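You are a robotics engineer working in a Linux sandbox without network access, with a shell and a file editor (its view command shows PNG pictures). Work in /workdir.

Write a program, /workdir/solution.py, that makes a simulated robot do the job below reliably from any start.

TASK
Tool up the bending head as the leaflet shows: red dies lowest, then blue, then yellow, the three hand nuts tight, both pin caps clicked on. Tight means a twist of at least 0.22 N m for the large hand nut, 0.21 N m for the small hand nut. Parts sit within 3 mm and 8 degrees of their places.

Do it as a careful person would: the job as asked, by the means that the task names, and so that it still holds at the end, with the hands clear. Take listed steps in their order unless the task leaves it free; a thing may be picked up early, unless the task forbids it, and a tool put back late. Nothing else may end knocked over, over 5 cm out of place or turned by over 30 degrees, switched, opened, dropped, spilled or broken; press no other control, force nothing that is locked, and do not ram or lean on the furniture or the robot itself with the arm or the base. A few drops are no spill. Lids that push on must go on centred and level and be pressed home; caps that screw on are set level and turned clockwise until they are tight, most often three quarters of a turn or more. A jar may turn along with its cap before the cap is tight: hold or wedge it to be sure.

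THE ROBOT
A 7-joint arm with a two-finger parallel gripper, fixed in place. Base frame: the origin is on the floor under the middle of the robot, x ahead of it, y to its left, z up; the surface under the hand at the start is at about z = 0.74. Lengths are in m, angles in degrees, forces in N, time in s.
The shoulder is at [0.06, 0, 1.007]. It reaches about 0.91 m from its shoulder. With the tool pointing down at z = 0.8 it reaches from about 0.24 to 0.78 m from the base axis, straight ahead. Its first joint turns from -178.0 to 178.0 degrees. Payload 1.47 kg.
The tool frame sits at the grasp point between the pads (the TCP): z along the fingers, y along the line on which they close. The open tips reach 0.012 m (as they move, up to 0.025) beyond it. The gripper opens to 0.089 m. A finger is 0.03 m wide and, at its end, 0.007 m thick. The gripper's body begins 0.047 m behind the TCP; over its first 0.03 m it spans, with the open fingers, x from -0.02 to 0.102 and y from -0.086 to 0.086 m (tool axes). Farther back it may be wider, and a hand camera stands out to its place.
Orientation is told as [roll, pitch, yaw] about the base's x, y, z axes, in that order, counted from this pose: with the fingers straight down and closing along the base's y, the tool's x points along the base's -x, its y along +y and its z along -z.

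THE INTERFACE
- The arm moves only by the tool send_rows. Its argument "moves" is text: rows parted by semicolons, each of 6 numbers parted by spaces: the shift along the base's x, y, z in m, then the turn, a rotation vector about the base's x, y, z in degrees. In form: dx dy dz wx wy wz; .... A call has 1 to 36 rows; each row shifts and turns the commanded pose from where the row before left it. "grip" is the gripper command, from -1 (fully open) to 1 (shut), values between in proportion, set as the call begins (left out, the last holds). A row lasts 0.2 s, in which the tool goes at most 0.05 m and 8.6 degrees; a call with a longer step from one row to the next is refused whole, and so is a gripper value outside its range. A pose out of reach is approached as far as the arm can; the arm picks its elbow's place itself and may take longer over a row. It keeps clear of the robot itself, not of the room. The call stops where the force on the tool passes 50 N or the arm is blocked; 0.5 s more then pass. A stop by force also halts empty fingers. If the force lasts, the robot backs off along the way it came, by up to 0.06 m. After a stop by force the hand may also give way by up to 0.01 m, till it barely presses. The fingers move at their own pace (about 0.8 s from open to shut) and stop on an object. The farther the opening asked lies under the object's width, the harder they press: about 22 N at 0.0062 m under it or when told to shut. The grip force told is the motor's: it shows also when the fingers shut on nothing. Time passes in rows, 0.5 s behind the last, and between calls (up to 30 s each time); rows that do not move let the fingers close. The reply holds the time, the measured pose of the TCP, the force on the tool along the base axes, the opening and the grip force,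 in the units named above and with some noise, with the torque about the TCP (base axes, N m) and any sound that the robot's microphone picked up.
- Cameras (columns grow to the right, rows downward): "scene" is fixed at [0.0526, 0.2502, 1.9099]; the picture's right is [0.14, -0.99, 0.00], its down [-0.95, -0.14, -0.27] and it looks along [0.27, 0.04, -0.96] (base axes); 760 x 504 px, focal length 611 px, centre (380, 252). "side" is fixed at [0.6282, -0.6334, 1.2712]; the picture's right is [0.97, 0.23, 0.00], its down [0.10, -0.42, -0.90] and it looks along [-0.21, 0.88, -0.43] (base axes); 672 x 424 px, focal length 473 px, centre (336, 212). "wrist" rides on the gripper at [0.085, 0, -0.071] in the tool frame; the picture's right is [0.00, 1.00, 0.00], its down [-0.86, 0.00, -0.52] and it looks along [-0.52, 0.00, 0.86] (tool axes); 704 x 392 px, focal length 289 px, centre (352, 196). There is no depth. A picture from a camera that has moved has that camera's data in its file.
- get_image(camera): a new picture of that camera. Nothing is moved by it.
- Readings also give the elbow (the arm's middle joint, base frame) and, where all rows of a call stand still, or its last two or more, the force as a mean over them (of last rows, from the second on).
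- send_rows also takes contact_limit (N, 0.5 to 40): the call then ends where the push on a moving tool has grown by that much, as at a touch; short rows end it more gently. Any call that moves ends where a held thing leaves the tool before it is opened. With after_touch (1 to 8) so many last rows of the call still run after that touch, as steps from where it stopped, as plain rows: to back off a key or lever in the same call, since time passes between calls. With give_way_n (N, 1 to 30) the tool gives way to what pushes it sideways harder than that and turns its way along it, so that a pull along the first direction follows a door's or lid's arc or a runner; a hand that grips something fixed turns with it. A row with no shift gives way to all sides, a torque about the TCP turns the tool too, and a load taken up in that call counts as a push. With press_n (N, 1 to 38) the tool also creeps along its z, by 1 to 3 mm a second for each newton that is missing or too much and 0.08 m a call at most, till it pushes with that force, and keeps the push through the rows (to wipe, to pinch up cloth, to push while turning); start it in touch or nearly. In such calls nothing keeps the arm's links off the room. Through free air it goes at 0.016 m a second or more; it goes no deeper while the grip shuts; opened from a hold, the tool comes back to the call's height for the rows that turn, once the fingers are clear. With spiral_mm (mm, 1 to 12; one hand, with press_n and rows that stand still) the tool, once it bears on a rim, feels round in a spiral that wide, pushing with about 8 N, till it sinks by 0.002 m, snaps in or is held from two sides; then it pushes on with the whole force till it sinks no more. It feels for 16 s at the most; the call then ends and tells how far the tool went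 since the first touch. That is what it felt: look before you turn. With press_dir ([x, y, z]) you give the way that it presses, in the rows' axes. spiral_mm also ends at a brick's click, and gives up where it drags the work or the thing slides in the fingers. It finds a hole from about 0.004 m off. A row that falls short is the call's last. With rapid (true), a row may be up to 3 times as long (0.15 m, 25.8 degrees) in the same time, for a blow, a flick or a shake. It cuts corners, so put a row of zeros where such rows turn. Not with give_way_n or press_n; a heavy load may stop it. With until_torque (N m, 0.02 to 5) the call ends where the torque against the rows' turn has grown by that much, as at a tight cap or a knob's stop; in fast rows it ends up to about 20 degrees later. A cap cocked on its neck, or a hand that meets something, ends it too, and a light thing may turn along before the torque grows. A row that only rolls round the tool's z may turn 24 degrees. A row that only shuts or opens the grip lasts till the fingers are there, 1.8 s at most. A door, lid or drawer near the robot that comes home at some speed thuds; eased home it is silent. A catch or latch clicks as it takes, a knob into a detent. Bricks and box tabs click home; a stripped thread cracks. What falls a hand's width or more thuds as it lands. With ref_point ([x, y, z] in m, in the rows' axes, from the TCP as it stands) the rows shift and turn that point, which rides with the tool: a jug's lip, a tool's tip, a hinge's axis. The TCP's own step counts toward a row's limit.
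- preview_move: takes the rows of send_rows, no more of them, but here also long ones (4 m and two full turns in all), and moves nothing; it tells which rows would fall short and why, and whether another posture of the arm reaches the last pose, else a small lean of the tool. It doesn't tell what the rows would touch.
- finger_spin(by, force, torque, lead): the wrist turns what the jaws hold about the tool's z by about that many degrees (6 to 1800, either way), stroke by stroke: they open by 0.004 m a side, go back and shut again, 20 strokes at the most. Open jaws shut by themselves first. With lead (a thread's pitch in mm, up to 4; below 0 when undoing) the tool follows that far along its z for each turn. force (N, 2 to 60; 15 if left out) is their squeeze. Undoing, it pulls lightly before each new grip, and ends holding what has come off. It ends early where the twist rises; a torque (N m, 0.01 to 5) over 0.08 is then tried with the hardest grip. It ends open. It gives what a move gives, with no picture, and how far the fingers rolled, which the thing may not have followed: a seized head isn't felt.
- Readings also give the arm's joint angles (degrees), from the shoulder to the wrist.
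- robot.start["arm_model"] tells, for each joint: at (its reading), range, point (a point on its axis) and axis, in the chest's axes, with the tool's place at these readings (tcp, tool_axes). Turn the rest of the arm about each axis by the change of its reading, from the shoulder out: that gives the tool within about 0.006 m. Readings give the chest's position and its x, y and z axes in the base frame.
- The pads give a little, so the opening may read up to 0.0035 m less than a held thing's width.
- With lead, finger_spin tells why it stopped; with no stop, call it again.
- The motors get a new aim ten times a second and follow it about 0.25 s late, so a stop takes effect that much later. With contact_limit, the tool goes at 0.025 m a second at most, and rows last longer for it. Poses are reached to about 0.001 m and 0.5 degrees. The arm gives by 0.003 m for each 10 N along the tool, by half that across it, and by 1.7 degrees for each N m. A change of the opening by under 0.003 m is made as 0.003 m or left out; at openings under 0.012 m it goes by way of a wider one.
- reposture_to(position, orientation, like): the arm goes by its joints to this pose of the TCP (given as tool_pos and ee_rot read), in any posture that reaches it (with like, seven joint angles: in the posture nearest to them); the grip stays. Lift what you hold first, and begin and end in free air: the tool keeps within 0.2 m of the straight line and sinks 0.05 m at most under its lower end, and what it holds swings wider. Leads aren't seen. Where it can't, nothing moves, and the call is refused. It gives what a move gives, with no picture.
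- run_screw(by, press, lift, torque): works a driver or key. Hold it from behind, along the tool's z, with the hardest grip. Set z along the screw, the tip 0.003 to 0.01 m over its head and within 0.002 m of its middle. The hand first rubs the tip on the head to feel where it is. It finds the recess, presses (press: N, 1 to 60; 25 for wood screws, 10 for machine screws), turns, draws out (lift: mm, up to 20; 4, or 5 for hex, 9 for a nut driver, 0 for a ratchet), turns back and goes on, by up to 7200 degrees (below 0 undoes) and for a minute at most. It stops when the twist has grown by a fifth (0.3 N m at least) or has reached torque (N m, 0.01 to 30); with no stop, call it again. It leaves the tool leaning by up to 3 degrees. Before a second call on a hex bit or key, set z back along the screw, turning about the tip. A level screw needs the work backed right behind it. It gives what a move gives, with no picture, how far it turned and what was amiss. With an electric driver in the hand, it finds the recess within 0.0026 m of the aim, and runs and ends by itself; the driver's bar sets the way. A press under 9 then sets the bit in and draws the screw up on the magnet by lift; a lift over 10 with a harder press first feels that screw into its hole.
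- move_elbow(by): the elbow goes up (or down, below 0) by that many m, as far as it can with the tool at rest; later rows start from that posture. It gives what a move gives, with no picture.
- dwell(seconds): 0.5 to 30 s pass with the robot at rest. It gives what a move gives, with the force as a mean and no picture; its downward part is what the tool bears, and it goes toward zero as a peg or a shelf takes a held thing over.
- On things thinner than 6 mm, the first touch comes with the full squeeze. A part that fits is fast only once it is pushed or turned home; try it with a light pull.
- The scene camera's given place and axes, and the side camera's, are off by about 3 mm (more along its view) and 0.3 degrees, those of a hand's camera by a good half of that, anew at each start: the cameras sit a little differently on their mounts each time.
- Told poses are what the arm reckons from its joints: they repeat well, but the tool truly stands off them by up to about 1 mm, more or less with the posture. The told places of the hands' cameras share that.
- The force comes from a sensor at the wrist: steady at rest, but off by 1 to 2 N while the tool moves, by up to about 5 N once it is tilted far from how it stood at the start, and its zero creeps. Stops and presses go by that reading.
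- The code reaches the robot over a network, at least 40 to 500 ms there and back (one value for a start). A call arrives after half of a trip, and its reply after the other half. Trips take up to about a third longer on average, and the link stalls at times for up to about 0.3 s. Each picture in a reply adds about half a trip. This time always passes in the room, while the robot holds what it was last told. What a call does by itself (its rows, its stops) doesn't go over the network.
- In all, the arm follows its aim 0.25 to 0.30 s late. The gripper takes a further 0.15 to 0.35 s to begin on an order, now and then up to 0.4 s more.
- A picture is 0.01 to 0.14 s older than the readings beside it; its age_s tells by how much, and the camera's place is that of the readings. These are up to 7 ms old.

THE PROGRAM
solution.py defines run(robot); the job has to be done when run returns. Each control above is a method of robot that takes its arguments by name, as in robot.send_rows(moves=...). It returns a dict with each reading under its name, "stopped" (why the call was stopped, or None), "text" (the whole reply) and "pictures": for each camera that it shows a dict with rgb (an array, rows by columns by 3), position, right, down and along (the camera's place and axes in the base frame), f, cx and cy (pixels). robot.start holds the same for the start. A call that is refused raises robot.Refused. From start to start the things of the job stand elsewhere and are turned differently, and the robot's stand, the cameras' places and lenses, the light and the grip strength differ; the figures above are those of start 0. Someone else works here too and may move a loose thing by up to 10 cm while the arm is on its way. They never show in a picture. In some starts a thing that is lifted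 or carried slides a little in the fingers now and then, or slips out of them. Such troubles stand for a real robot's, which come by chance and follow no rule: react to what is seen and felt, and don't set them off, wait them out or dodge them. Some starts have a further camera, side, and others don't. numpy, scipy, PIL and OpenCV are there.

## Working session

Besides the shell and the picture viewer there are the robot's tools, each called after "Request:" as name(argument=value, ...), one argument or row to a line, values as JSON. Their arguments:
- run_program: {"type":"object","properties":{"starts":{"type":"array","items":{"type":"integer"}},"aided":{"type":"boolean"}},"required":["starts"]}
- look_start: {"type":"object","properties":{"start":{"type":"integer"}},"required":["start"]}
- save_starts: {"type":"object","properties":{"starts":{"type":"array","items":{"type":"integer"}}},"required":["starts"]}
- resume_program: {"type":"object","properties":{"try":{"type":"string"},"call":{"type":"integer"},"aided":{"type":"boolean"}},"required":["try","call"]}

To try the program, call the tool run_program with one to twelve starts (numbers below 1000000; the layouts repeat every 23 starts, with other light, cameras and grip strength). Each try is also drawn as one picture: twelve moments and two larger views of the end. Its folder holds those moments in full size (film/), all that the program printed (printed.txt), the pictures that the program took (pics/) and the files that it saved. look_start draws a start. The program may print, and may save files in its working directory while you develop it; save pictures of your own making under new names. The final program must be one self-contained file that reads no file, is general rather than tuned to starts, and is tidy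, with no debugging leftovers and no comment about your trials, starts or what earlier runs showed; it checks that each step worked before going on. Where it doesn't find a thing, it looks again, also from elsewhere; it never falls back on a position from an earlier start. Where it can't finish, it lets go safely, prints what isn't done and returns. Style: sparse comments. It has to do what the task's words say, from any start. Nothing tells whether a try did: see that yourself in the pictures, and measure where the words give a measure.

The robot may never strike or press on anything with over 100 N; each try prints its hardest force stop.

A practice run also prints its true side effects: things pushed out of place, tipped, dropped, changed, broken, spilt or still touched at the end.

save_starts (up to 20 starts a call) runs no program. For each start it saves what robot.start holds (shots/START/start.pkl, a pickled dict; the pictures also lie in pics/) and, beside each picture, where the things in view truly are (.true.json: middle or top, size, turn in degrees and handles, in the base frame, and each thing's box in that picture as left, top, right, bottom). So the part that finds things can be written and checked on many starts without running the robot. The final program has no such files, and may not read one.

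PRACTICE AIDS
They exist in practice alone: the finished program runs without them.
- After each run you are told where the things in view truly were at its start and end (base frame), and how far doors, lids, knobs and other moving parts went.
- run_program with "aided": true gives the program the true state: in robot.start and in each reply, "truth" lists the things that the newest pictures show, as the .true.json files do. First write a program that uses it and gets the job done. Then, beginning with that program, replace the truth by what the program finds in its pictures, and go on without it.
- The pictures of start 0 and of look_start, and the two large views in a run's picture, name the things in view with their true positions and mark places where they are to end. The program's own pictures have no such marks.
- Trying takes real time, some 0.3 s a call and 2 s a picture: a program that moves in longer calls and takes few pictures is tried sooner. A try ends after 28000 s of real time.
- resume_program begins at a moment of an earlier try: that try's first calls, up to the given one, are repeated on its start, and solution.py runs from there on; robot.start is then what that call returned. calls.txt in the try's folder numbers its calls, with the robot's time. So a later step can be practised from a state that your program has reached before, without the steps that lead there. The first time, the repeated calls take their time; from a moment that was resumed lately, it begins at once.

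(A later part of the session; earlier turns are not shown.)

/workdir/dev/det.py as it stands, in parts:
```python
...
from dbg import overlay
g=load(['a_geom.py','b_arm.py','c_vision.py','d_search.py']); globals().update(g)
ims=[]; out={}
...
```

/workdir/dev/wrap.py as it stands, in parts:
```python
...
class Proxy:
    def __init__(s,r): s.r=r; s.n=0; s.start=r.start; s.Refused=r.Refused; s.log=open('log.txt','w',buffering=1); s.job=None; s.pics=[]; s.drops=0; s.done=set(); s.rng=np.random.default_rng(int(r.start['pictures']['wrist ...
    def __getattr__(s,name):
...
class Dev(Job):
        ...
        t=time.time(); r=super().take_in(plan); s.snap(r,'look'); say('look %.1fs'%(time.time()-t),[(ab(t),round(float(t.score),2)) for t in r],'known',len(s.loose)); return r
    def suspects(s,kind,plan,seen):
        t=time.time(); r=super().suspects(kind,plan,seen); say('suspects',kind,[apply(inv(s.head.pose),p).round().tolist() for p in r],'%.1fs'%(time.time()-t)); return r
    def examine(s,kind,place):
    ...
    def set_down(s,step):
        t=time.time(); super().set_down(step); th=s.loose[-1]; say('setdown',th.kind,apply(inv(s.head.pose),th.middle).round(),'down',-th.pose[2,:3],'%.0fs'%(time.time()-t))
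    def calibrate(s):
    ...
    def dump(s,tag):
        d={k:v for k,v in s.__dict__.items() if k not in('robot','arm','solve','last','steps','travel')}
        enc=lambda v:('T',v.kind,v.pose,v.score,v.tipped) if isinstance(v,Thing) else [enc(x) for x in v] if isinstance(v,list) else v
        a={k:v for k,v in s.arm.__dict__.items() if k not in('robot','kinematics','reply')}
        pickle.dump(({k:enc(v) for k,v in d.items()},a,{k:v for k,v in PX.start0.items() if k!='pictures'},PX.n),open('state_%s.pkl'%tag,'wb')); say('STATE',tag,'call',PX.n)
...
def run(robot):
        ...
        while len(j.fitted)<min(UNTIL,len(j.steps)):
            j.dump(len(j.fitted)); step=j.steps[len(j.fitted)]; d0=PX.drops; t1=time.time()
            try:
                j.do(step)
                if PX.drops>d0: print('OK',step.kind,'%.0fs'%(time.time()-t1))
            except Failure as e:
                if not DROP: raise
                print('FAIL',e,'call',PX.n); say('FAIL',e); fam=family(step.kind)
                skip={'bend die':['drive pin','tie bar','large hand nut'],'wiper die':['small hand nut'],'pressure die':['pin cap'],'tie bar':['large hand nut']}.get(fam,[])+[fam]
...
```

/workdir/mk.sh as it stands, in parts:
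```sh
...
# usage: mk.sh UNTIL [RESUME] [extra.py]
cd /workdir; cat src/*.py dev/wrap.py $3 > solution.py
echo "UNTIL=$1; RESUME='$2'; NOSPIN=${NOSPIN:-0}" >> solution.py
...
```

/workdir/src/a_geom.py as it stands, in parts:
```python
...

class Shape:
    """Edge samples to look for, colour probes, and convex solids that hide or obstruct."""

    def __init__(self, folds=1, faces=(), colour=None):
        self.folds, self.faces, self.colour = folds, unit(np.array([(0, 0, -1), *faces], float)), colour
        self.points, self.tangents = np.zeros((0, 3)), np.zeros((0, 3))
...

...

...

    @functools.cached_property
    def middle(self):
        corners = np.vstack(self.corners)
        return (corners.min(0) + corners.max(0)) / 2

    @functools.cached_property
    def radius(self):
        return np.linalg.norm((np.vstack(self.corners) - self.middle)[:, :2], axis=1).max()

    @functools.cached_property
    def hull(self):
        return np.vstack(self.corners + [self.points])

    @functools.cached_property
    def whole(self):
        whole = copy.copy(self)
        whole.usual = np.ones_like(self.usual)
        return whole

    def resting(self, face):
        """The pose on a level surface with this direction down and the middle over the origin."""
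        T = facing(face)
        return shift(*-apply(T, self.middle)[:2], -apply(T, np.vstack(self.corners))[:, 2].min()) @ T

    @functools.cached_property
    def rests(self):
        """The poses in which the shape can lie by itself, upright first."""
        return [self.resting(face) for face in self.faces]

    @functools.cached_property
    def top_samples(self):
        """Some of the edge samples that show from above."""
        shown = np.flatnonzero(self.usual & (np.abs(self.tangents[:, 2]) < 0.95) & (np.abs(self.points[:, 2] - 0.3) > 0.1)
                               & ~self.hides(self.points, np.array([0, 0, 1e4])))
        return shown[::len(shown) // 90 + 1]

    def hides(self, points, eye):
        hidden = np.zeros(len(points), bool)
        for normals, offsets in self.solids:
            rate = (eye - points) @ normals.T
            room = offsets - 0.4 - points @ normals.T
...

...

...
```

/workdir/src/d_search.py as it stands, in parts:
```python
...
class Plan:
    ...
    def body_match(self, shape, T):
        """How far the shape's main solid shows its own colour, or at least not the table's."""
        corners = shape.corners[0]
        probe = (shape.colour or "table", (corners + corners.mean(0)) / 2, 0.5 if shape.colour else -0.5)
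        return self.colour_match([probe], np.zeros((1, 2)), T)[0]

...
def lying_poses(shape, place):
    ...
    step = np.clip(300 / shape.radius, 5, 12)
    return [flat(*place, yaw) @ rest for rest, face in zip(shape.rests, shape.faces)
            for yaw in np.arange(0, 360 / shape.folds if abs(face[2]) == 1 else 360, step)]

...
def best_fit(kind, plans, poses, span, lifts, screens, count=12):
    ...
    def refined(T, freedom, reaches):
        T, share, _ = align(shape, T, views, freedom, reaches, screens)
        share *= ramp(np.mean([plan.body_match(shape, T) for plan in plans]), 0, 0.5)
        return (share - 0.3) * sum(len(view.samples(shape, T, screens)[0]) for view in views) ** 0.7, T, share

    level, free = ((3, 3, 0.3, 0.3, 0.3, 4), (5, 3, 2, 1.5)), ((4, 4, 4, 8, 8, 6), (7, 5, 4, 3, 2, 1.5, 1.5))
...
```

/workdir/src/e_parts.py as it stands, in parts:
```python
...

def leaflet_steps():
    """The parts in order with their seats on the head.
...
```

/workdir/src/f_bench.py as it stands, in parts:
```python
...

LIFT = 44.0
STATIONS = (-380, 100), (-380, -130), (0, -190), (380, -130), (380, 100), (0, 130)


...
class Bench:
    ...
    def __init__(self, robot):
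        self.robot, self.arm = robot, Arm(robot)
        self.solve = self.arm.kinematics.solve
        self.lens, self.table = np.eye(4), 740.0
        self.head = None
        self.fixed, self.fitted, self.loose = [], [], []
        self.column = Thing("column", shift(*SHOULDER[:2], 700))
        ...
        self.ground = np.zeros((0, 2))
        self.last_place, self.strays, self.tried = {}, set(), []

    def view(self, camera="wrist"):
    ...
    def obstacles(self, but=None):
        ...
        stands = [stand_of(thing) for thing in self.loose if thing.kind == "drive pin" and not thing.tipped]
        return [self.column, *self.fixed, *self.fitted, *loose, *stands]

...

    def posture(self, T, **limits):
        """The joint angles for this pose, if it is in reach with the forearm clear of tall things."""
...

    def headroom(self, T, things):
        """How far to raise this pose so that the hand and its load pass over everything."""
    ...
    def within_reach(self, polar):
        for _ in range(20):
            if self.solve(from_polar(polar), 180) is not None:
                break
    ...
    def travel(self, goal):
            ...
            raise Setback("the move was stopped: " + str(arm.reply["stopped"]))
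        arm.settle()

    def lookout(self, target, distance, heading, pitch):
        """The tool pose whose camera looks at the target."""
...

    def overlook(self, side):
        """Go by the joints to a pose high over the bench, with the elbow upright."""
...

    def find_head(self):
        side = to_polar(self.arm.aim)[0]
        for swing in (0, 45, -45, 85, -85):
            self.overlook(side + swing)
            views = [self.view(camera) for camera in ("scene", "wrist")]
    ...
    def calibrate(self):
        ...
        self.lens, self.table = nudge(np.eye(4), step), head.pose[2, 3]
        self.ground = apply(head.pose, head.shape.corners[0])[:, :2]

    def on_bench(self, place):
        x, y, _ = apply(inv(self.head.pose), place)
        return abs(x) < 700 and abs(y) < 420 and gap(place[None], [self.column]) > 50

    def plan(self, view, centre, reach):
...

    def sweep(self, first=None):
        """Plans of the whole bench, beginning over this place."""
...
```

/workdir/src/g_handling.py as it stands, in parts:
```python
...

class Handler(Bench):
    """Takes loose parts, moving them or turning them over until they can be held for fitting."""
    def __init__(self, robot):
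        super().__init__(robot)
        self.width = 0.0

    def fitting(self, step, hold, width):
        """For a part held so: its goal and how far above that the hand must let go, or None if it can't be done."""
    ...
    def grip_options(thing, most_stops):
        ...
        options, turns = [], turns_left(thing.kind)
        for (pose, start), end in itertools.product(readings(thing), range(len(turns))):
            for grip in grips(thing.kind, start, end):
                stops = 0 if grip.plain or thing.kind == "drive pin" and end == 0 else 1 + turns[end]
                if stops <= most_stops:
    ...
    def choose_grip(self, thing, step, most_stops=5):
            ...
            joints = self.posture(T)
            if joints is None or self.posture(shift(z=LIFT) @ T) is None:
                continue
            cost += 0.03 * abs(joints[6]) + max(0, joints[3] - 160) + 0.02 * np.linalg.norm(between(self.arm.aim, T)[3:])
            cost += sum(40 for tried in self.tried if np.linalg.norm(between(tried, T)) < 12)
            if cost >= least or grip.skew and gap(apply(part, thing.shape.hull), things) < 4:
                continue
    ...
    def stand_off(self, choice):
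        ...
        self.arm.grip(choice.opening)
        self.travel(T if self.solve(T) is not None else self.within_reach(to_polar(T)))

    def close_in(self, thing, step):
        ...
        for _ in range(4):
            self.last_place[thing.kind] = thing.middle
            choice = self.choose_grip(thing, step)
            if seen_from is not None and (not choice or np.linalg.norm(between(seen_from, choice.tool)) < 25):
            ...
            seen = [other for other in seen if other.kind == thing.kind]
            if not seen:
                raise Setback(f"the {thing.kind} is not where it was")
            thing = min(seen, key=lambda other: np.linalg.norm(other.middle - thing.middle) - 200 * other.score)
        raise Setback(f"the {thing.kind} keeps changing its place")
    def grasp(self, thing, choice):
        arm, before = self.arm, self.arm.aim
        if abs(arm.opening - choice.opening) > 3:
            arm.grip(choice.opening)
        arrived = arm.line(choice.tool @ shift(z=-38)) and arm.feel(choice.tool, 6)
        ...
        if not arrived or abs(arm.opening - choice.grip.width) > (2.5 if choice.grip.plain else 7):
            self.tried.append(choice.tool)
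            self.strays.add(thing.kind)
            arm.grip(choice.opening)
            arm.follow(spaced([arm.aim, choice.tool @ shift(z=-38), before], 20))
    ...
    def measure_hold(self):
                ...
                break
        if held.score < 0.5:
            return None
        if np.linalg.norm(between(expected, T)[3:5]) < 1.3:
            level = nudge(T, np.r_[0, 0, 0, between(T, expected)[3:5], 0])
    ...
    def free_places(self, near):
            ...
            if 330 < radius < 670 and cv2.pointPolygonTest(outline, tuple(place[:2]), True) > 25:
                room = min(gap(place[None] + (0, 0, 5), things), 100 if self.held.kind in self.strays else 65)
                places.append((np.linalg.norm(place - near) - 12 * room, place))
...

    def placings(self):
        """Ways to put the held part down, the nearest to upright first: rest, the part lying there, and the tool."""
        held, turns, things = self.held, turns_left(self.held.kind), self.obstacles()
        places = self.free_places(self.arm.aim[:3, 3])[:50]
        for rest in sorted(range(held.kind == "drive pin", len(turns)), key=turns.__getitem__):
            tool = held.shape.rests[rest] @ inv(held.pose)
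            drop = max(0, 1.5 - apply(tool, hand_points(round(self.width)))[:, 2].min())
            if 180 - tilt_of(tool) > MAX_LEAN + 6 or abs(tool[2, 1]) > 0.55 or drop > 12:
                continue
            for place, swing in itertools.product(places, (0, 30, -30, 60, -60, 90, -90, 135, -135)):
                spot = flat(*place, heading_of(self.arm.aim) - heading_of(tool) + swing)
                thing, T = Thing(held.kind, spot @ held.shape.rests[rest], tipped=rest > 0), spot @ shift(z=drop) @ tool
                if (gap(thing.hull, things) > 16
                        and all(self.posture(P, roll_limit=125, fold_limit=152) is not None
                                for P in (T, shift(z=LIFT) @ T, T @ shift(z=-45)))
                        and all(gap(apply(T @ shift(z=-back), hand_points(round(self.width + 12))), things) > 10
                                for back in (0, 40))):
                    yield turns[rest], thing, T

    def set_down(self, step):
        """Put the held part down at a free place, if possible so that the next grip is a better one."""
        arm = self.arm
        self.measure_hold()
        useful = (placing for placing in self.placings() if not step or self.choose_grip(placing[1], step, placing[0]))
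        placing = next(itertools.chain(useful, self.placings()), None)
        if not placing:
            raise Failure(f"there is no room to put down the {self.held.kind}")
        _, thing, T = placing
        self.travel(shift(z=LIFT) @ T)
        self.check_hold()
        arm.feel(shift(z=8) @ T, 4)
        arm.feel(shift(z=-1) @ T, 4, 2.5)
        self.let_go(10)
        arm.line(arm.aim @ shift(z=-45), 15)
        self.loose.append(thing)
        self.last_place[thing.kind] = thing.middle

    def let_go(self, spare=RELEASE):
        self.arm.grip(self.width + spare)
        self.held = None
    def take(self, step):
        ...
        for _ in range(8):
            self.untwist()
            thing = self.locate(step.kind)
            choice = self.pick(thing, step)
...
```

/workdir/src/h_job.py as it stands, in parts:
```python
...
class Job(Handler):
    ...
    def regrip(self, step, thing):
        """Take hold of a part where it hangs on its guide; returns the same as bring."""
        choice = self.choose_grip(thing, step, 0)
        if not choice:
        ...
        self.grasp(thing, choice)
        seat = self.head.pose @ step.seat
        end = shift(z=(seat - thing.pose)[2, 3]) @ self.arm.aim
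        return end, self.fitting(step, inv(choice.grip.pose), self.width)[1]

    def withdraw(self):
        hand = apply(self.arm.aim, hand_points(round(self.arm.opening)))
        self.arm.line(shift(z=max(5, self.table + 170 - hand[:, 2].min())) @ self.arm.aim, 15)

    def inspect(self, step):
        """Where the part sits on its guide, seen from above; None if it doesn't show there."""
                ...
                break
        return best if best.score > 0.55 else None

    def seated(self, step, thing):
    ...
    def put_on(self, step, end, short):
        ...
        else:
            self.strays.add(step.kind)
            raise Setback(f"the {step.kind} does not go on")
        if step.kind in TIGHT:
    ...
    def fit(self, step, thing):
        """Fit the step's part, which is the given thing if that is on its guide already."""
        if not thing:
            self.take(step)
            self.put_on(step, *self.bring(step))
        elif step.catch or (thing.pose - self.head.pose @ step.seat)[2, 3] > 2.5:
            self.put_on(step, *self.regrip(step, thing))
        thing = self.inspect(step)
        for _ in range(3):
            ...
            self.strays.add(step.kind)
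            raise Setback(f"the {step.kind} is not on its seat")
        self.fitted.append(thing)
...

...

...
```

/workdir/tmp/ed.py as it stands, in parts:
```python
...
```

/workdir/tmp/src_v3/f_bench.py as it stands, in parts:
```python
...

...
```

```bash
cd /workdir && python3 - <<'E'
import re,glob,numpy as np
for run in ('021','022'):
    a=[]
    for f in sorted(glob.glob(f'runs/{run}_*/log.txt')):
        L=[l for l in open(f) if re.match(r'\d+ [\d.]+ travel',l)]
        q=np.array([[int(x) for x in re.search(r'q \[([^]]*)\]',l).group(1).split()] for l in L])
        print(f,len(q),'|q3| pct',np.percentile(abs(q[:,2]),[50,90,99,100]).round(),'>30:',(abs(q[:,2])>30).sum(), 'q5',np.percentile(abs(q[:,4]),[50,90,99,100]).round())
E
ls runs/022_start8 | head -5; cat runs/022_start8/printed.txt | head -30
```

```text
runs/021_start12/log.txt 86 |q3| pct [18. 31. 42. 45.] >30: 10 q5 [ 4. 18. 30. 33.]
runs/021_start13/log.txt 84 |q3| pct [15. 35. 60. 61.] >30: 11 q5 [ 6. 21. 43. 46.]
runs/021_start16/log.txt 79 |q3| pct [ 9. 14. 30. 32.] >30: 1 q5 [ 3.  6. 22. 31.]
runs/021_start17/log.txt 87 |q3| pct [ 38. 126. 145. 146.] >30: 57 q5 [12. 45. 86. 91.]
runs/021_start2/log.txt 106 |q3| pct [12. 26. 44. 50.] >30: 8 q5 [ 6. 20. 32. 35.]
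runs/021_start20/log.txt 83 |q3| pct [11. 26. 35. 39.] >30: 2 q5 [  4.  15.  76. 114.]
runs/021_start21/log.txt 81 |q3| pct [10. 24. 44. 44.] >30: 6 q5 [ 3. 16. 38. 44.]
runs/021_start4/log.txt 71 |q3| pct [ 24.  89. 112. 140.] >30: 26 q5 [ 13. 110. 167. 175.]
runs/021_start8/log.txt 29 |q3| pct [20. 24. 30. 31.] >30: 1 q5 [ 5. 19. 29. 30.]
runs/021_start9/log.txt 90 |q3| pct [24. 46. 52. 53.] >30: 38 q5 [11. 26. 34. 36.]
runs/022_start1/log.txt 509 |q3| pct [ 21.  54.  91. 122.] >30: 179 q5 [ 13.  42.  62. 139.]
runs/022_start10/log.txt 258 |q3| pct [ 16.  45. 131. 142.] >30: 72 q5 [  8.  35. 145. 162.]
runs/022_start14/log.txt 1022 |q3| pct [ 19.  56. 109. 138.] >30: 295 q5 [ 11.  66. 100. 160.]
runs/022_start16/log.txt 191 |q3| pct [ 21.  52. 102. 103.] >30: 53 q5 [ 11.  40. 101. 102.]
runs/022_start3/log.txt 651 |q3| pct [ 19.  52. 133. 147.] >30: 202 q5 [11. 51. 64. 73.]
runs/022_start4/log.txt 288 |q3| pct [ 24.  41.  83. 105.] >30: 100 q5 [ 10.  34. 114. 167.]
runs/022_start5/log.txt 201 |q3| pct [ 20.  54. 127. 140.] >30: 74 q5 [  8.  39.  74. 126.]
runs/022_start6/log.txt 250 |q3| pct [ 32.  66. 127. 136.] >30: 128 q5 [12. 40. 67. 89.]
runs/022_start7/log.txt 320 |q3| pct [ 26.  90. 138. 151.] >30: 139 q5 [ 17.  45. 126. 149.]
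runs/022_start8/log.txt 303 |q3| pct [ 26.  60. 128. 133.] >30: 132 q5 [15. 41. 55. 62.]
0020_calib.jpg
0022_look.jpg
0024_look.jpg
0026_look.jpg
0028_look.jpg
INJECT drive pin [-236.   30.  163.] call 123
OK drive pin 123s
INJECT blue clamp die [-254.   88.   79.] call 196
OK blue clamp die 87s
INJECT red wiper die [268.  19.  83.] call 378
OK red wiper die 660s
INJECT blue pressure die [190.  -7. 152.] call 503
OK blue pressure die 55s
INJECT pin cap [ 12. -75. 177.] call 535
OK pin cap 74s
FAIL the pin cap could not be fitted call 861
INJECT tie bar [282. 108.  73.] call 892
OK tie bar 66s
fitted 18
calls 950 real 2494 s
```

```bash
cd /workdir && cp -r src tmp/src_v4half && python3 - <<'E'
import sys; sys.path.insert(0,'tmp')
from ed import *
# ---- parts
span('e_parts.py','@functools.cache\ndef grips(','def leaflet_steps','''@functools.cache
def grips(kind, start, end):
    """Grips that serve to take the part with one direction down and to put it down with another, or just over that."""
    shape, same, upright = SHAPES[kind], start == end, start == end == UPRIGHT
    found, first, last = plain_grips(kind) if upright else [], shape.resting(start), shape.resting(end)
    rolls = (0, 9, -9, 18, -18, 26, -26) if upright else (0,)
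    for (axis, *block, handicap), pitch, roll in itertools.product(pinches(kind), range(-60, 61, 10), rolls):
        y = np.eye(3)[axis]
        z, previous = apply(turn(*y * pitch), unit(start - y * start[axis])), np.eye(4)
        if abs(start[axis]) > 0.6 or abs(end[axis]) > 0.1 or min(z @ start, z @ end) < np.cos(np.radians(MAX_LEAN)):
            continue
        for ledge, drop in ((0, 0), (8.5, 0)) if same else itertools.product((0, 6), (0, 4, 8)):
            floors = shift(z=-ledge) @ first, shift(z=drop) @ last
            T, cover, width = pads_on(np.array(block, float), axis, np.c_[np.cross(y, z), y, z] @ turn(roll)[:3, :3], floors)
            if cover < 0.28 or (T == previous).all():
                continue
            cost, previous = 10 + handicap + 40 * (1 - cover) + 2 * (drop + abs(roll)) + 0.6 * abs(pitch) * same, T
            skews = (0, 15, -15, 30, -30, 45, -45) if width < 35 < shape.radius and same and not roll else (0,)
            for pose in (T, T @ turn(z=180)):
                hand = apply(pose, hand_points(round(width + 4)))
                if shape.distance(hand).min() > 0 and min(apply(floor, hand)[:, 2].min() for floor in floors) > 1:
                    found += [Grip(pose, width, cost + 1.5 * abs(skew), skew, False) for skew in skews]
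    return found


@functools.cache
def turns_left(kind):
    """For each face that the part can lie on, how often it has to be turned over before it can be fitted."""
    turns = {face: 0 if face == UPRIGHT or kind == "drive pin" else np.inf for face in SHAPES[kind].faces}
    for _, start, end in itertools.product(turns, repeat=3):
        if turns[end] + 1 < turns[start] and grips(kind, start, end):
            turns[start] = turns[end] + 1
    return turns


def readings(thing):
    """The poses that look the same as the thing's, each with the face that it lies on or else its direction down."""
    shape, pose, found = thing.shape, thing.pose, []
    if shape.folds == 360 and np.hypot(*pose[2, :2]) > 0.05:
        pose = pose @ turn(z=bearing(-pose[2, :2]))
    folds = min(shape.folds, 12)
    for k in range(folds):
        T = pose @ turn(z=360 * k / folds)
        found += [(-T[2, :3] @ face, T, face) for face in shape.faces]
    best = max(match for match, *_ in found)
    return [(T, face if best > 0.994 else tuple(-T[2, :3].round(2))) for match, T, face in found
            if match > best - 0.03]


''')
sub('a_geom.py','''class Shape:
    """Edge''','''UPRIGHT = 0.0, 0.0, -1.0


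class Shape:
    """Edge''')
sub('a_geom.py','self.folds, self.faces, self.colour = folds, unit(np.array([(0, 0, -1), *faces], float)), colour',
 'self.folds, self.colour = folds, colour\n        self.faces = [UPRIGHT, *(tuple(unit(np.array(face, float))) for face in faces)]')
span('a_geom.py','    @functools.cached_property\n    def rests','    @functools.cached_property\n    def top_samples','')
sub('d_search.py','''    return [flat(*place, yaw) @ rest for rest, face in zip(shape.rests, shape.faces)
''','''    return [flat(*place, yaw) @ rest for face, rest in zip(shape.faces, map(shape.resting, shape.faces))
''')
sub('d_search.py','''        share *= ramp(np.mean([plan.body_match(shape, T) for plan in plans]), 0, 0.5)
''','''        share *= ramp(np.mean([plan.body_match(shape, T) for plan in plans]), 0, 0.5)
        share *= not any(np.mean(screen.distance(apply(T, shape.core)) < -1) > 0.3 for screen in screens)
''')
sub('d_search.py','''        corners = shape.corners[0]
        probe = (shape.colour or "table", (corners + corners.mean(0)) / 2, 0.5 if shape.colour else -0.5)
''','''        probe = (shape.colour or "table", shape.core, 0.5 if shape.colour else -0.5)
''')
sub('a_geom.py','''    @functools.cached_property
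    def whole(''','''    @functools.cached_property
    def core(self):
        """Points well inside the first solid."""
        return (self.corners[0] + self.corners[0].mean(0)) / 2

    @functools.cached_property
    def whole(''')
# ---- bench
f='f_bench.py'
sub(f,'''        self.head = None
''','''        self.head = self.outlook = self.before = None
''')
sub(f,'''        self.last_place, self.strays, self.tried = {}, set(), []
''','''        self.strays = {}
''')
sub(f,'return [self.column, *self.fixed, *self.fitted, *loose, *stands]','return [self.column, *self.fixed, *self.fitted, *loose, *stands, *self.strays.values()]')
span(f,'    def posture(','    def headroom','''    def posture(self, T, fold_limit=172):
        """The joint angles for this pose, if it is in reach with the forearm clear of tall things."""
        kinematics = self.arm.kinematics
        joints = kinematics.solve(T)
        if joints is None or joints[3] > fold_limit or gap(kinematics.forearm(joints), self.tall_things()) < 56:
            return None
        return joints

''')
sub(f,'''        self.solve = self.arm.kinematics.solve
''','')
sub(f,'if self.solve(from_polar(polar), 180) is not None:','if self.arm.kinematics.reaches(from_polar(polar)):')
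sub(f,'''        arm.settle()

    def lookout''','''        if abs(arm.joints[2]) > 35 and not self.held:
            arm.raise_elbow()
        arm.settle()

    def lookout''')
span(f,'    def overlook(','    def find_head','''    def overlook(self, T):
        """Go by the joints to a pose high over the bench, with the elbow upright."""
        if not self.arm.jump(T, self.arm.kinematics.solve(T)):
            raise Failure("the arm was stopped on its way up")

    def survey(self):
        """A plan of the bench, always from the same place and with the arm in the same posture."""
        arm = self.arm
        if np.abs(arm.joints[[2, 4]]).max() > 65:
            arm.line(shift(z=max(1, 1080 - arm.aim[2, 3])) @ arm.aim)
        else:
            self.travel(self.outlook)
        self.overlook(self.outlook)
        return self.plan(self.view(), apply(self.head.pose, MIDDLE), 600)

''')
sub(f,'self.overlook(side + swing)','self.overlook(from_polar(np.array([side + swing, 470, 1130, 0, 0, -25])))')
sub(f,'LIFT = 44.0\n','LIFT = 44.0\nMIDDLE = 0, -70, 0\n')
sub(f,'''        self.ground = apply(head.pose, head.shape.corners[0])[:, :2]
''','''        self.ground = apply(head.pose, head.shape.corners[0])[:, :2]
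        self.look_over(apply(head.pose, MIDDLE), 480)
        self.outlook = self.arm.aim
''')
sub(f,'''        return abs(x) < 700 and abs(y) < 420 and gap(place[None], [self.column]) > 50
''','''        return (abs(x) < 700 and abs(y) < 420 and gap(place[None], [self.column]) > 50
                and gap(place[None], [thing for thing in self.fixed if thing.kind == "leaflet"]) > 4)
''')
span(f,'    def sweep(',None,'''    def sweep(self, near):
        """Plans of the whole bench, beginning near this place."""
        targets = [apply(self.head.pose, (*place, 0)) for place in STATIONS]
        first = np.argmin([np.linalg.norm(target - near) for target in targets])
        for target in targets[first:] + targets[:first]:
            view = self.look_over(target, 340)
            if view:
                yield self.plan(view, target, 340)

    def screens_near(self, place):
        return [thing for thing in self.obstacles()[1:]
                if thing.kind != "stand" and gap(place[None], [thing]) < 100 and thing.score > 0.75 * (thing in self.loose)]

    def suspects(self, kind, plan):
        """Places in the plan where a thing of this kind may be lying any way up, the likeliest first."""
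        unsure = [thing for thing in self.take_in(plan) if thing.kind == kind or thing.score < 0.75]
        self.loose = [thing for thing in self.loose if thing.kind != kind or thing not in unsure]
        found = []
        for place, size in plan.patches(plan.bench(), [thing for thing in self.obstacles()[1:] if thing not in unsure]):
            if size < 2.5 * SHAPES[kind].radius + 50 and self.on_bench(place):
                poses = lying_poses(SHAPES[kind], np.r_[place[:2], self.table])
                found.append(best_fit(kind, [plan], poses, min(36, 12 + size / 2), [0], self.screens_near(place), 4))
        return [thing.middle for thing in sorted(found, key=lambda thing: -thing.score) if thing.score > 0.42][:3]

    def changes(self, plan, near):
        """Places where something shows that wasn't there when the step began, the nearest first."""
        places = []
        for place, _ in plan.patches(plan.changed(self.before), [])[:4]:
            ray = plan.eye + np.linspace(0, (plan.eye[2] - self.table) / (plan.eye[2] - place[2]), 200)[:, None] * (place - plan.eye)
            blocked = np.min([thing.distance(ray) for thing in (self.head, *self.fitted)], 0) < 0
            places.append(ray[np.flatnonzero(np.r_[blocked[:-1], True])[0] - 4])
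        return sorted(filter(self.on_bench, places), key=lambda place: np.linalg.norm((place - near)[:2]))

    def leads(self, stray):
        """Places at which to look for a part that got away."""
        plan = self.survey()
        del self.strays[stray.kind]
        yield from self.changes(plan, stray.middle)
        if stray.score:
            yield stray.middle
        for plan in self.sweep(stray.middle):
            yield from self.suspects(stray.kind, plan)
        yield from self.suspects(stray.kind, self.plan(self.view("scene"), self.head.middle, 700))

    def examine(self, kind, place):
        """Look at a place from above and from three sides; returns the thing of this kind that lies there any way up."""
        side, shape = bearing(place[:2] - SHOULDER[:2]), SHAPES[kind]
        view = self.look_over(place, 220)
        for thing in self.take_in(self.plan(view, place, 150)) if view else ():
            if thing.kind == kind and thing.score > 0.85 and kind not in ALIKE_UPSIDE_DOWN:
                return thing
        self.loose = [thing for thing in self.loose if thing.kind != kind or np.linalg.norm(thing.middle - place) > 30]
        outlooks = (0, 0), (110, 0), (-110, 0), (60, 8), (-60, 8), (0, 54), (0, 31), (35, 42), (-35, 42), (0, 66)
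        views = (self.look_from(self.lookout(place, distance, side + heading, pitch), 25)
                 for distance, (heading, pitch) in itertools.product((190, 250), outlooks))
        plans = [self.plan(view, place, 160) for view in itertools.islice(filter(None, views), 3)]
        if not plans:
            return None
        floor, screens = np.r_[place[:2], self.table], self.screens_near(place)
        thing = best_fit(kind, plans, lying_poses(shape, floor), 24, [0], screens)
        if thing.score < 0.7:
            lifts = max(0, place[2] - self.table - 45) + np.arange(0, 55, 6)
            others = (best_fit(kind, plans, lying_poses(shape, floor), 24, lifts, screens),
                      best_fit(kind, plans, leaning_poses(shape, floor), 18, lifts[::2], screens))
            thing = max(thing, *others, key=lambda fit: fit.score + 0.03 * (fit is thing))
        if thing.score < 0.45:
            return None
        thing.tipped = tilt_of(thing.pose) > 6 or thing.pose[2, 3] > self.table + 4
        if not thing.tipped:
            thing.pose = flat(*thing.pose[:2, 3], self.table, yaw_of(thing.pose))
        self.loose = [other for other in self.loose if other.score > 0.75 or not overlap(thing, other)] + [thing]
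        return thing

    def lose(self, thing, rests=True):
        """From now on the thing has to be found anew; it may rest where it was."""
        self.loose = [other for other in self.loose if other is not thing]
        self.strays[thing.kind] = Thing(thing.kind, thing.pose, float(rests))

    def locate(self, kind):
        """A loose thing of this kind, after finding whatever has got away."""
        if kind not in self.strays and not any(thing.kind == kind for thing in self.loose):
            self.lose(Thing(kind, self.head.pose), False)
        for stray in list(self.strays.values()):
            try:
                if not any(self.examine(stray.kind, place) for place in self.leads(stray)):
                    raise Setback(f"the {stray.kind} was not found")
            except Setback:
                self.lose(stray, False)
                raise
        found = [thing for thing in self.loose if thing.kind == kind]
        if not found:
            raise Setback(f"the {kind} is not where it was")
        return max(found, key=lambda thing: thing.score)
''')
# ---- handling
f='g_handling.py'
sub(f,'''        self.width = 0.0

''','''        self.width, self.uses = 0.0, collections.Counter()

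''')
sub(f,'''itertools.product(readings(thing), range(len(turns))):''','''itertools.product(readings(thing), turns):''')
sub(f,'''"drive pin" and end == 0 else''','''"drive pin" and end == UPRIGHT else''')
sub(f,'''            cost += sum(40 for tried in self.tried if np.linalg.norm(between(tried, T)) < 12)
''','''            cost += 60 * self.uses[manner(thing.kind, grip)]
''')
sub(f,'''class Handler(Bench):''','''def manner(kind, grip):
    """The same for grips that differ only slightly."""
    return kind, grip.skew, *(grip.pose[:3, 1:3] * 1.4).round().flat


class Handler(Bench):''')
sub(f,'''            if joints is None or self.posture(shift(z=LIFT) @ T) is None:
                continue
''','''            if joints is None or self.posture(shift(z=LIFT) @ T) is None:
                continue
            if thing.tipped and self.posture(T @ shift(z=-STANDOFF)) is None:
                cost += 100
''')
sub(f,'self.travel(T if self.solve(T) is not None else self.within_reach(to_polar(T)))','self.travel(self.within_reach(to_polar(T)))')
sub(f,'''            self.last_place[thing.kind] = thing.middle
            choice = self.choose_grip''','''            choice = self.choose_grip''')
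sub(f,'''            if not seen:
                raise Setback''','''            if not seen:
                self.lose(thing)
                raise Setback''')
sub(f,'''            self.tried.append(choice.tool)
            self.strays.add(thing.kind)
''','''            self.lose(thing)
''')
sub(f,'''        if abs(arm.opening - choice.opening) > 3:
''','''        self.uses[manner(thing.kind, choice.grip)] += 1
        if abs(arm.opening - choice.opening) > 3:
''')
sub(f,'''        if held.score < 0.5:
            return None
''','''        if held.score < (0.62 if np.linalg.norm(between(expected, T)[3:]) > 6 else 0.5):
            return None
''')
sub(f,'100 if self.held.kind in self.strays else 65','80')
span(f,'    def placings(','    def let_go','''    def placings(self):
        """Ways to put the held part down, the nearest to upright first: turns left, the part lying there, and the tool."""
        held, turns, things = self.held, turns_left(self.held.kind), self.obstacles()
        places = self.free_places(self.arm.aim[:3, 3])
        for face in sorted(turns, key=turns.get)[held.kind == "drive pin":]:
            rest = held.shape.resting(face)
            tool = rest @ inv(held.pose)
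            drop = max(0, 1.5 - apply(tool, hand_points(round(self.width)))[:, 2].min())
            if 180 - tilt_of(tool) > MAX_LEAN + 6 or abs(tool[2, 1]) > 0.55 or drop > 12:
                continue
            for place in places:
                side = bearing(place[:2] - SHOULDER[:2])
                for heading in sorted(range(-120, 121, 30), key=lambda a: abs(wrap(side + a - heading_of(self.arm.aim)))):
                    spot = flat(*place, side + heading - heading_of(tool))
                    thing, T = Thing(held.kind, spot @ rest, tipped=face != UPRIGHT), spot @ shift(z=drop) @ tool
                    if (gap(thing.hull, things) > 16
                            and all(self.posture(P, 158) is not None for P in (T, shift(z=LIFT) @ T, T @ shift(z=-45)))
                            and all(gap(apply(T @ shift(z=-back), hand_points(round(self.width + 12))), things) > 10
                                    for back in (0, 40))):
                        yield turns[face], thing, T

    def set_down(self, step):
        """Put the held part down at a free place, if possible so that the next grip is a better one."""
        arm = self.arm
        self.measure_hold()
        useful = (placing for placing in self.placings() if not step or self.choose_grip(placing[1], step, placing[0]))
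        placing = next(itertools.chain(useful, self.placings()), None)
        if not placing:
            raise Failure(f"there is no room to put down the {self.held.kind}")
        _, thing, T = placing
        self.travel(shift(z=LIFT) @ T)
        self.check_hold()
        arm.feel(shift(z=8) @ T, 4)
        arm.feel(shift(z=-1) @ T, 4, 2.5)
        self.let_go(10)
        arm.line(arm.aim @ shift(z=-45), 15)
        self.lose(thing)

''')
sub(f,'''            self.untwist()
''','')
# ---- job
f='h_job.py'
sub(f,'''        return best if best.score > 0.55 else None
''','''        if step.kind.endswith("die"):
            coloured = Plan(view, best.middle, 120).colour_match(shape.probes[:1], np.zeros((1, 2)), best.pose)[0]
            return best if best.score > 0.66 and coloured > 0.5 else None
        return best if best.score > 0.55 else None
''')
sub(f,'''            self.strays.add(step.kind)
            raise Setback(f"the {step.kind} does not go on")''','''            raise Setback(f"the {step.kind} does not go on")''')
sub(f,'''            self.strays.add(step.kind)
            raise Setback(f"the {step.kind} is not on its seat")''','''            raise Setback(f"the {step.kind} is not on its seat")''')
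sub(f,'''            self.take(step)
            self.put_on(step, *self.bring(step))
''','''            self.take(step)
            self.put_on(step, *self.bring(step))
''')
sub(f,'''            self.strays.add(held.kind)
            self.last_place[held.kind] = arm.pose[:3, 3]
''','''            self.lose(Thing(held.kind, flat(*arm.pose[:2, 3], self.table, 0)), False)
''')
span(f,'    def prepare(',None,'''    def prepare(self):
        self.arm.grip(FULL_OPENING)
        self.find_head()
        self.calibrate()
        for plan in self.sweep(self.arm.aim[:3, 3]):
            self.take_in(plan)

    def do(self, step):
        self.uses.clear()
        self.before = None
        for retry in range(10):
            try:
                self.recover(step)
                self.before = self.before or self.survey()
                self.fit(step, retry and self.inspect(step))
                self.wanted = {later.kind for later in self.steps[len(self.fitted):]}
                return
            except (Setback, self.robot.Refused) as setback:
                print(f"Trying again: {setback}.")
        raise Failure(f"the {step.kind} could not be fitted")
''')
E
grep -n "strays\|tried\|last_place\|\.rests\|self.solve\|untwist" src/*.py dev/*.py
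```

```text
src/f_bench.py:34:        self.strays = {}
src/f_bench.py:47:        return [self.column, *self.fixed, *self.fitted, *loose, *stands, *self.strays.values()]
src/f_bench.py:234:        del self.strays[stray.kind]
src/f_bench.py:274:        self.strays[thing.kind] = Thing(thing.kind, thing.pose, float(rests))
src/f_bench.py:278:        if kind not in self.strays and not any(thing.kind == kind for thing in self.loose):
src/f_bench.py:280:        for stray in list(self.strays.values()):
dev/why2.py:3:j=job(sys.argv[1],sys.argv[2]); kind=sys.argv[3]; j.tried=[]
```

```bash
cd /workdir && python3 - <<'E'
import sys; sys.path.insert(0,'tmp')
from ed import *
span('e_parts.py','def readings','def leaflet_steps','''def readings(thing):
    """The poses that look the same as the thing's, each with the face that it lies on or else its direction down."""
    shape, pose, found = thing.shape, thing.pose, []
    if shape.folds == 360 and np.hypot(*pose[2, :2]) > 0.05:
        pose = pose @ turn(z=bearing(-pose[2, :2]))
    folds = min(shape.folds, 12)
    for k in range(folds):
        T = pose @ turn(z=360 * k / folds)
        match, face = max((-T[2, :3] @ face, face) for face in shape.faces)
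        found.append((match, T, face if match > 0.994 else tuple(-T[2, :3].round(2))))
    return [(T, face) for match, T, face in found if match > max(other[0] for other in found) - 0.1]


''')
sub('e_parts.py','''            cost, previous = 10 + handicap + 40 * (1 - cover) + 2 * (drop + abs(roll)) + 0.6 * abs(pitch) * same, T
''','''            previous, awkward = T, 2 * (drop + abs(roll)) + 0.6 * abs(pitch) * same + 100 * abs(start[axis])
            cost = 10 + handicap + 40 * (1 - cover) + awkward
''')
sub('f_bench.py','raise Failure("the arm was stopped on its way up")','raise Setback("the arm was stopped on its way up")')
sub('f_bench.py','''        self.look_over(apply(head.pose, MIDDLE), 480)
        self.outlook''','''        if not self.look_over(apply(head.pose, MIDDLE), 480):
            raise Failure("the bench is out of reach")
        self.outlook''')
sub('h_job.py','''        if not thing:
            self.take(step)
            self.put_on(step, *self.bring(step))
        elif step.catch or (thing.pose - self.head.pose @ step.seat)[2, 3] > 2.5:
            self.put_on(step, *self.regrip(step, thing))
''','''        seat = self.head.pose @ step.seat
        if thing:
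            self.strays.pop(step.kind, None)
            if step.catch or (thing.pose - seat)[2, 3] > 2.5:
                self.put_on(step, *self.regrip(step, thing))
        else:
            self.take(step)
            self.put_on(step, *self.bring(step))
''')
sub('h_job.py','''            raise Setback(f"the {step.kind} is not on its seat")''','''            self.lose(Thing(step.kind, seat))
            raise Setback(f"the {step.kind} is not on its seat")''')
w='dev/wrap.py'
sub(w,'''    def suspects(s,kind,plan,seen):
        t=time.time(); r=super().suspects(kind,plan,seen);''','''    def changes(s,plan,near):
        r=super().changes(plan,near); say('changes',[apply(inv(s.head.pose),p).round().tolist() for p in r])
        im=plan.image.copy(); im[plan.changed(s.before)&(plan.colours['table']<.5)]*=(1,.3,1); cv2.imwrite('%04d_chg.jpg'%PX.n,np.clip(im,0,255).astype(np.uint8)[::-1,:,::-1]); return r
    def suspects(s,kind,plan):
        t=time.time(); r=super().suspects(kind,plan);''')
sub(w,"super().set_down(step); th=s.loose[-1];","k=s.held.kind; super().set_down(step); th=s.strays[k];")
sub(w,"'last','steps','travel')}","'last','steps','travel','before')}")
sub(w,"if isinstance(v,list) else v\n        a=","if isinstance(v,list) else {k:enc(x) for k,x in v.items()} if type(v) is dict else v\n        a=")
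sub(w,"if isinstance(v,list) else v\n    j.__dict__","if isinstance(v,list) else {k:dec(x) for k,x in v.items()} if type(v) is dict else v\n    j.__dict__")
sub('dev/rep.py',"if isinstance(v,list) else v\n    j.__dict__","if isinstance(v,list) else {k:dec(x) for k,x in v.items()} if type(v) is dict else v\n    j.__dict__")
sub(w,"            j=s.job\n            if name","            j=s.job\n            if s.cap and (s.n>s.cap[0] or time.process_time()>s.cap[1]) and not j.held and name=='get_image': s.cap=None; raise Failure('CAP')\n            if name")
sub(w,"s.job=None;","s.job=None; s.cap=None;")
sub(w,"d0=PX.drops; t1=time.time()","d0=PX.drops; t1=time.time(); PX.cap=DROP and (PX.n+230,time.process_time()+500); n1=PX.n")
sub(w,"'%.0fs'%(time.time()-t1))","'%.0fs'%(time.time()-t1),PX.n-n1)")
sub(w,"print('FAIL',e,'call',PX.n);","PX.cap=None; j.strays={}; print('FAIL',step.kind,e,'call',PX.n);")
E
cat dev/why2.py; cat > dev/flip.py <<'E'
# offline: random rests/places -> does the planner get to a fitting grip, in how many set-downs?
import sys; sys.path.insert(0,'/workdir/dev')
from rep import *
import time
run=sys.argv[1]; rng=np.random.default_rng(int(sys.argv[2])); N=int(sys.argv[3])
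for it in range(N):
    k=int(rng.choice([0,1,2,3,4,5,6,7,8,9,10,11,12,13,15,16,17]))
    j=job(run,k); j.strays={}; j.uses=collections.Counter(); step=j.steps[k]; sh=SHAPES[step.kind]
    c=[t for t in j.loose if t.kind==step.kind]
    if not c: continue
    j.loose.remove(c[0]); j.ground=np.vstack([j.ground,c[0].middle[:2]])
    if step.kind=='drive pin': j.fixed.append(stand_of(c[0]))
    fi=int(rng.integers(1,len(sh.faces))); face=sh.faces[fi]
    while 1:
        p=j.head.middle+(c[0].middle-j.head.middle)*rng.uniform(.3,1)+rng.normal(0,35,3)
        t=Thing(step.kind,flat(p[0],p[1],j.table,rng.uniform(0,360))@sh.resting(face),tipped=True)
        if gap(t.hull,j.obstacles())>1: break
    line='%s f%d r%.0f gap%.0f:'%(ab(t),fi,np.hypot(*(t.middle-SHOULDER)[:2]),gap(t.hull,j.obstacles())); t0=time.time()
    for n in range(7):
        j.loose.append(t); ch=j.choose_grip(t,step); j.loose.remove(t)
        if not ch: line+=' NOGRIP'; break
        if ch.stops==0: line+=' ok'; break
        j.uses[manner(t.kind,ch.grip)]+=1
        j.held=Thing(t.kind,inv(ch.grip.pose),tipped=not ch.grip.plain); j.width=ch.grip.width; j.arm.aim=shift(z=44)@ch.tool
        pl=next((p for p in j.placings() if j.choose_grip(p[1],step,p[0])),None)
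        line+=' [s%d c%.0f]'%(ch.stops,ch.grip.cost)
        if not pl: pl=next(j.placings(),None); line+='!'
        j.held=None
        if not pl: line+=' NOPLACE'; break
        t=pl[1]; line+='f%d'%np.argmax([-t.pose[2,:3]@f for f in sh.faces])
    else: line+=' LOOP'
    print(line,'%.0fs'%(time.time()-t0),flush=True)
E
(timeout 500 python3 dev/flip.py 021_start12 1 30 > tmp/f1.txt 2>&1 &  timeout 500 python3 dev/flip.py 021_start2 2 30 > tmp/f2.txt 2>&1; wait); cat tmp/f1.txt tmp/f2.txt
```

```text
import sys; sys.path.insert(0,'/workdir/dev')
from rep import *
j=job(sys.argv[1],sys.argv[2]); kind=sys.argv[3]; j.tried=[]
t=[t for t in j.loose if t.kind==kind][0]; n=0; print(apply(inv(j.head.pose),t.middle),'shoulder',apply(inv(j.head.pose),SHOULDER),'yaw',yaw_of(inv(j.head.pose)@t.pose),[(o.kind,apply(inv(j.head.pose),o.pose[:3,3]).round(),round(yaw_of(inv(j.head.pose)@o.pose))) for o in j.fixed[1:]])
out=[]
for cost,gr,part,stops in j.grip_options(t,5):
    T=part@gr.pose; q=j.solve(T)
    if q is not None:
        w=min(88,gr.width+(40 if gr.skew else 7)); cl=[(ab(o),round(float(min(gap(apply(T@shift(z=-b),hand_points(round(w))),[o]) for b in (0,20,45))),1)) for o in j.obstacles(t)]
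        out.append((min(c for _,c in cl),'  %.0f w%.0f sk%d'%(cost,gr.width,gr.skew),to_polar(T).round()[3:],'fore %.0f'%gap(j.arm.kinematics.forearm(q),j.tall_things()),j.posture(shift(z=LIFT)@T) is not None,[c for c in cl if c[1]<2]))
for o in sorted(out,key=lambda o:-o[0])[:int(sys.argv[4])]: print(*o[1:])
bwd f3 r717 gap28: [s3 c21]f3 [s2 c26]f4 [s1 c29]f0 ok 2s
rcd f5 r400 gap4: [s2 c10]f5 [s1 c22]f0 ok 2s
ycd f3 r378 gap100: [s1 c34]f0 ok 1s
ypd f1 r541 gap26: [s2 c30]f5 [s1 c32]f0 ok 2s
ycd f4 r426 gap100: [s1 c32]f0 ok 1s
rwd f4 r520 gap48: [s1 c28]f0 ok 1s
bpd f3 r694 gap100: [s2 c26]f5 [s1 c30]f0 ok 2s
shn f1 r632 gap18: [s3 c21]f1 [s2 c53]f3 [s1 c25]f0 ok 3s
ypd f5 r504 gap19: [s1 c32]f0 ok 0s
ywd f3 r440 gap9: [s2 c46]f3 [s2 c21]f3 [s2 c26]f3 [s2 c27]f3 [s2 c43]f3 [s2 c44]f3 [s1 c145]f0 LOOP 4s
ywd f2 r427 gap10: [s1 c113]f0 ok 1s
ypd f3 r487 gap32: [s2 c26]f4 [s1 c32]f0 ok 1s
ywd f2 r370 gap6: [s1 c113]f0 ok 0s
ywd f2 r413 gap3: [s1 c113]f0 ok 0s
ypd f4 r472 gap8: [s1 c41]f0 ok 1s
bpd f4 r757 gap100: [s2 c33]f4 [s1 c30]f0 ok 1s
bcd f4 r641 gap48: [s2 c10]f4 [s1 c38]f0 ok 4s
bbd f3 r380 gap5: [s2 c26]f3 [s1 c140]f0 ok 3s
ypd f1 r529 gap44: [s2 c30]f4 [s1 c50]f0 ok 1s
rcd f1 r319 gap97: [s2 c23]f5 [s1 c22]f0 ok 1s
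rwd f2 r529 gap82: [s1 c109]f0 ok 1s
lhn f1 r362 gap23: [s2 c50]f3 [s1 c34]f0 ok 3s
ycd f4 r451 gap60: [s1 c32]f0 ok 0s
tb f2 r524 gap22: [s2 c29]f3 [s1 c37]f0 ok 2s
lhn f2 r364 gap21: NOGRIP 2s
dp f1 r508 gap17: [s1 c10]f1 ok 1s
ywd f2 r424 gap16: [s1 c113]f0 ok 0s
bbd f1 r342 gap24: [s2 c26]f2 [s1 c19]f0 ok 2s
bwd f4 r740 gap38: [s1 c29]f0 ok 0s
dp f1 r483 gap7: ok 0s
shn f1 r604 gap40: [s2 c53]f3 [s1 c42]f0 ok 2s
ywd f3 r621 gap100: [s2 c21]f3 [s1 c145]f0 ok 1s
ywd f4 r616 gap53: [s1 c34]f0 ok 0s
bwd f5 r569 gap31: [s2 c21]f2 [s1 c110]f0 ok 1s
rpd f3 r800 gap32: [s2 c26]f5 [s1 c27]f0 ok 2s
ywd f5 r637 gap3: [s3 c84]f2 [s1 c113]f0 ok 7s
bwd f5 r595 gap3: NOGRIP 2s
bwd f1 r537 gap21: [s2 c30]f4 [s1 c29]f0 ok 1s
lhn f1 r497 gap35: [s2 c42]f3 [s1 c11]f0 ok 2s
rwd f5 r512 gap48: [s2 c21]f2 [s1 c109]f0 ok 1s
bbd f2 r613 gap2: [s2 c10]f2 [s1 c25]f0 ok 3s
rbd f4 r457 gap18: [s3 c40]f4 [s2 c26]f3 [s1 c139]f0 ok 3s
shn f2 r627 gap16: [s2 c32]f2 [s1 c22]f0 ok 3s
ywd f5 r594 gap51: [s2 c21]f2 [s1 c114]f0 ok 1s
shn f3 r606 gap11: [s2 c24]f3 [s1 c25]f0 ok 3s
lhn f1 r555 gap100: [s2 c42]f3 [s1 c12]f0 ok 1s
ypd f4 r653 gap19: [s2 c22]f4 [s1 c32]f0 ok 6s
bwd f2 r558 gap14: [s1 c110]f0 ok 0s
tb f2 r660 gap15: [s2 c29]f3 [s1 c37]f0 ok 19s
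bbd f1 r707 gap43: [s3 c16]f1 [s2 c24]f2 [s1 c19]f0 ok 2s
rcd f3 r511 gap2: [s1 c33]f0 ok 2s
ypd f1 r615 gap23: [s2 c30]f5 [s1 c32]f0 ok 2s
pc f2 r462 gap32: [s1 c51]f0 ok 1s
lhn f1 r577 gap69: [s2 c42]f3 [s1 c25]f0 ok 1s
dp f1 r664 gap18: [s1 c10]f1 ok 1s
bcd f5 r591 gap48: [s1 c25]f0 ok 1s
bcd f1 r661 gap30: [s2 c28]f4 [s1 c30]f0 ok 3s
ybd f4 r796 gap31: [s3 c89]f4 [s2 c26]f3 [s1 c142]f0 ok 2s
rpd f1 r824 gap26: [s2 c29]f5 [s1 c29]f0 ok 1s
bcd f5 r660 gap45: [s2 c10]f5 [s1 c26]f0 ok 1s
```

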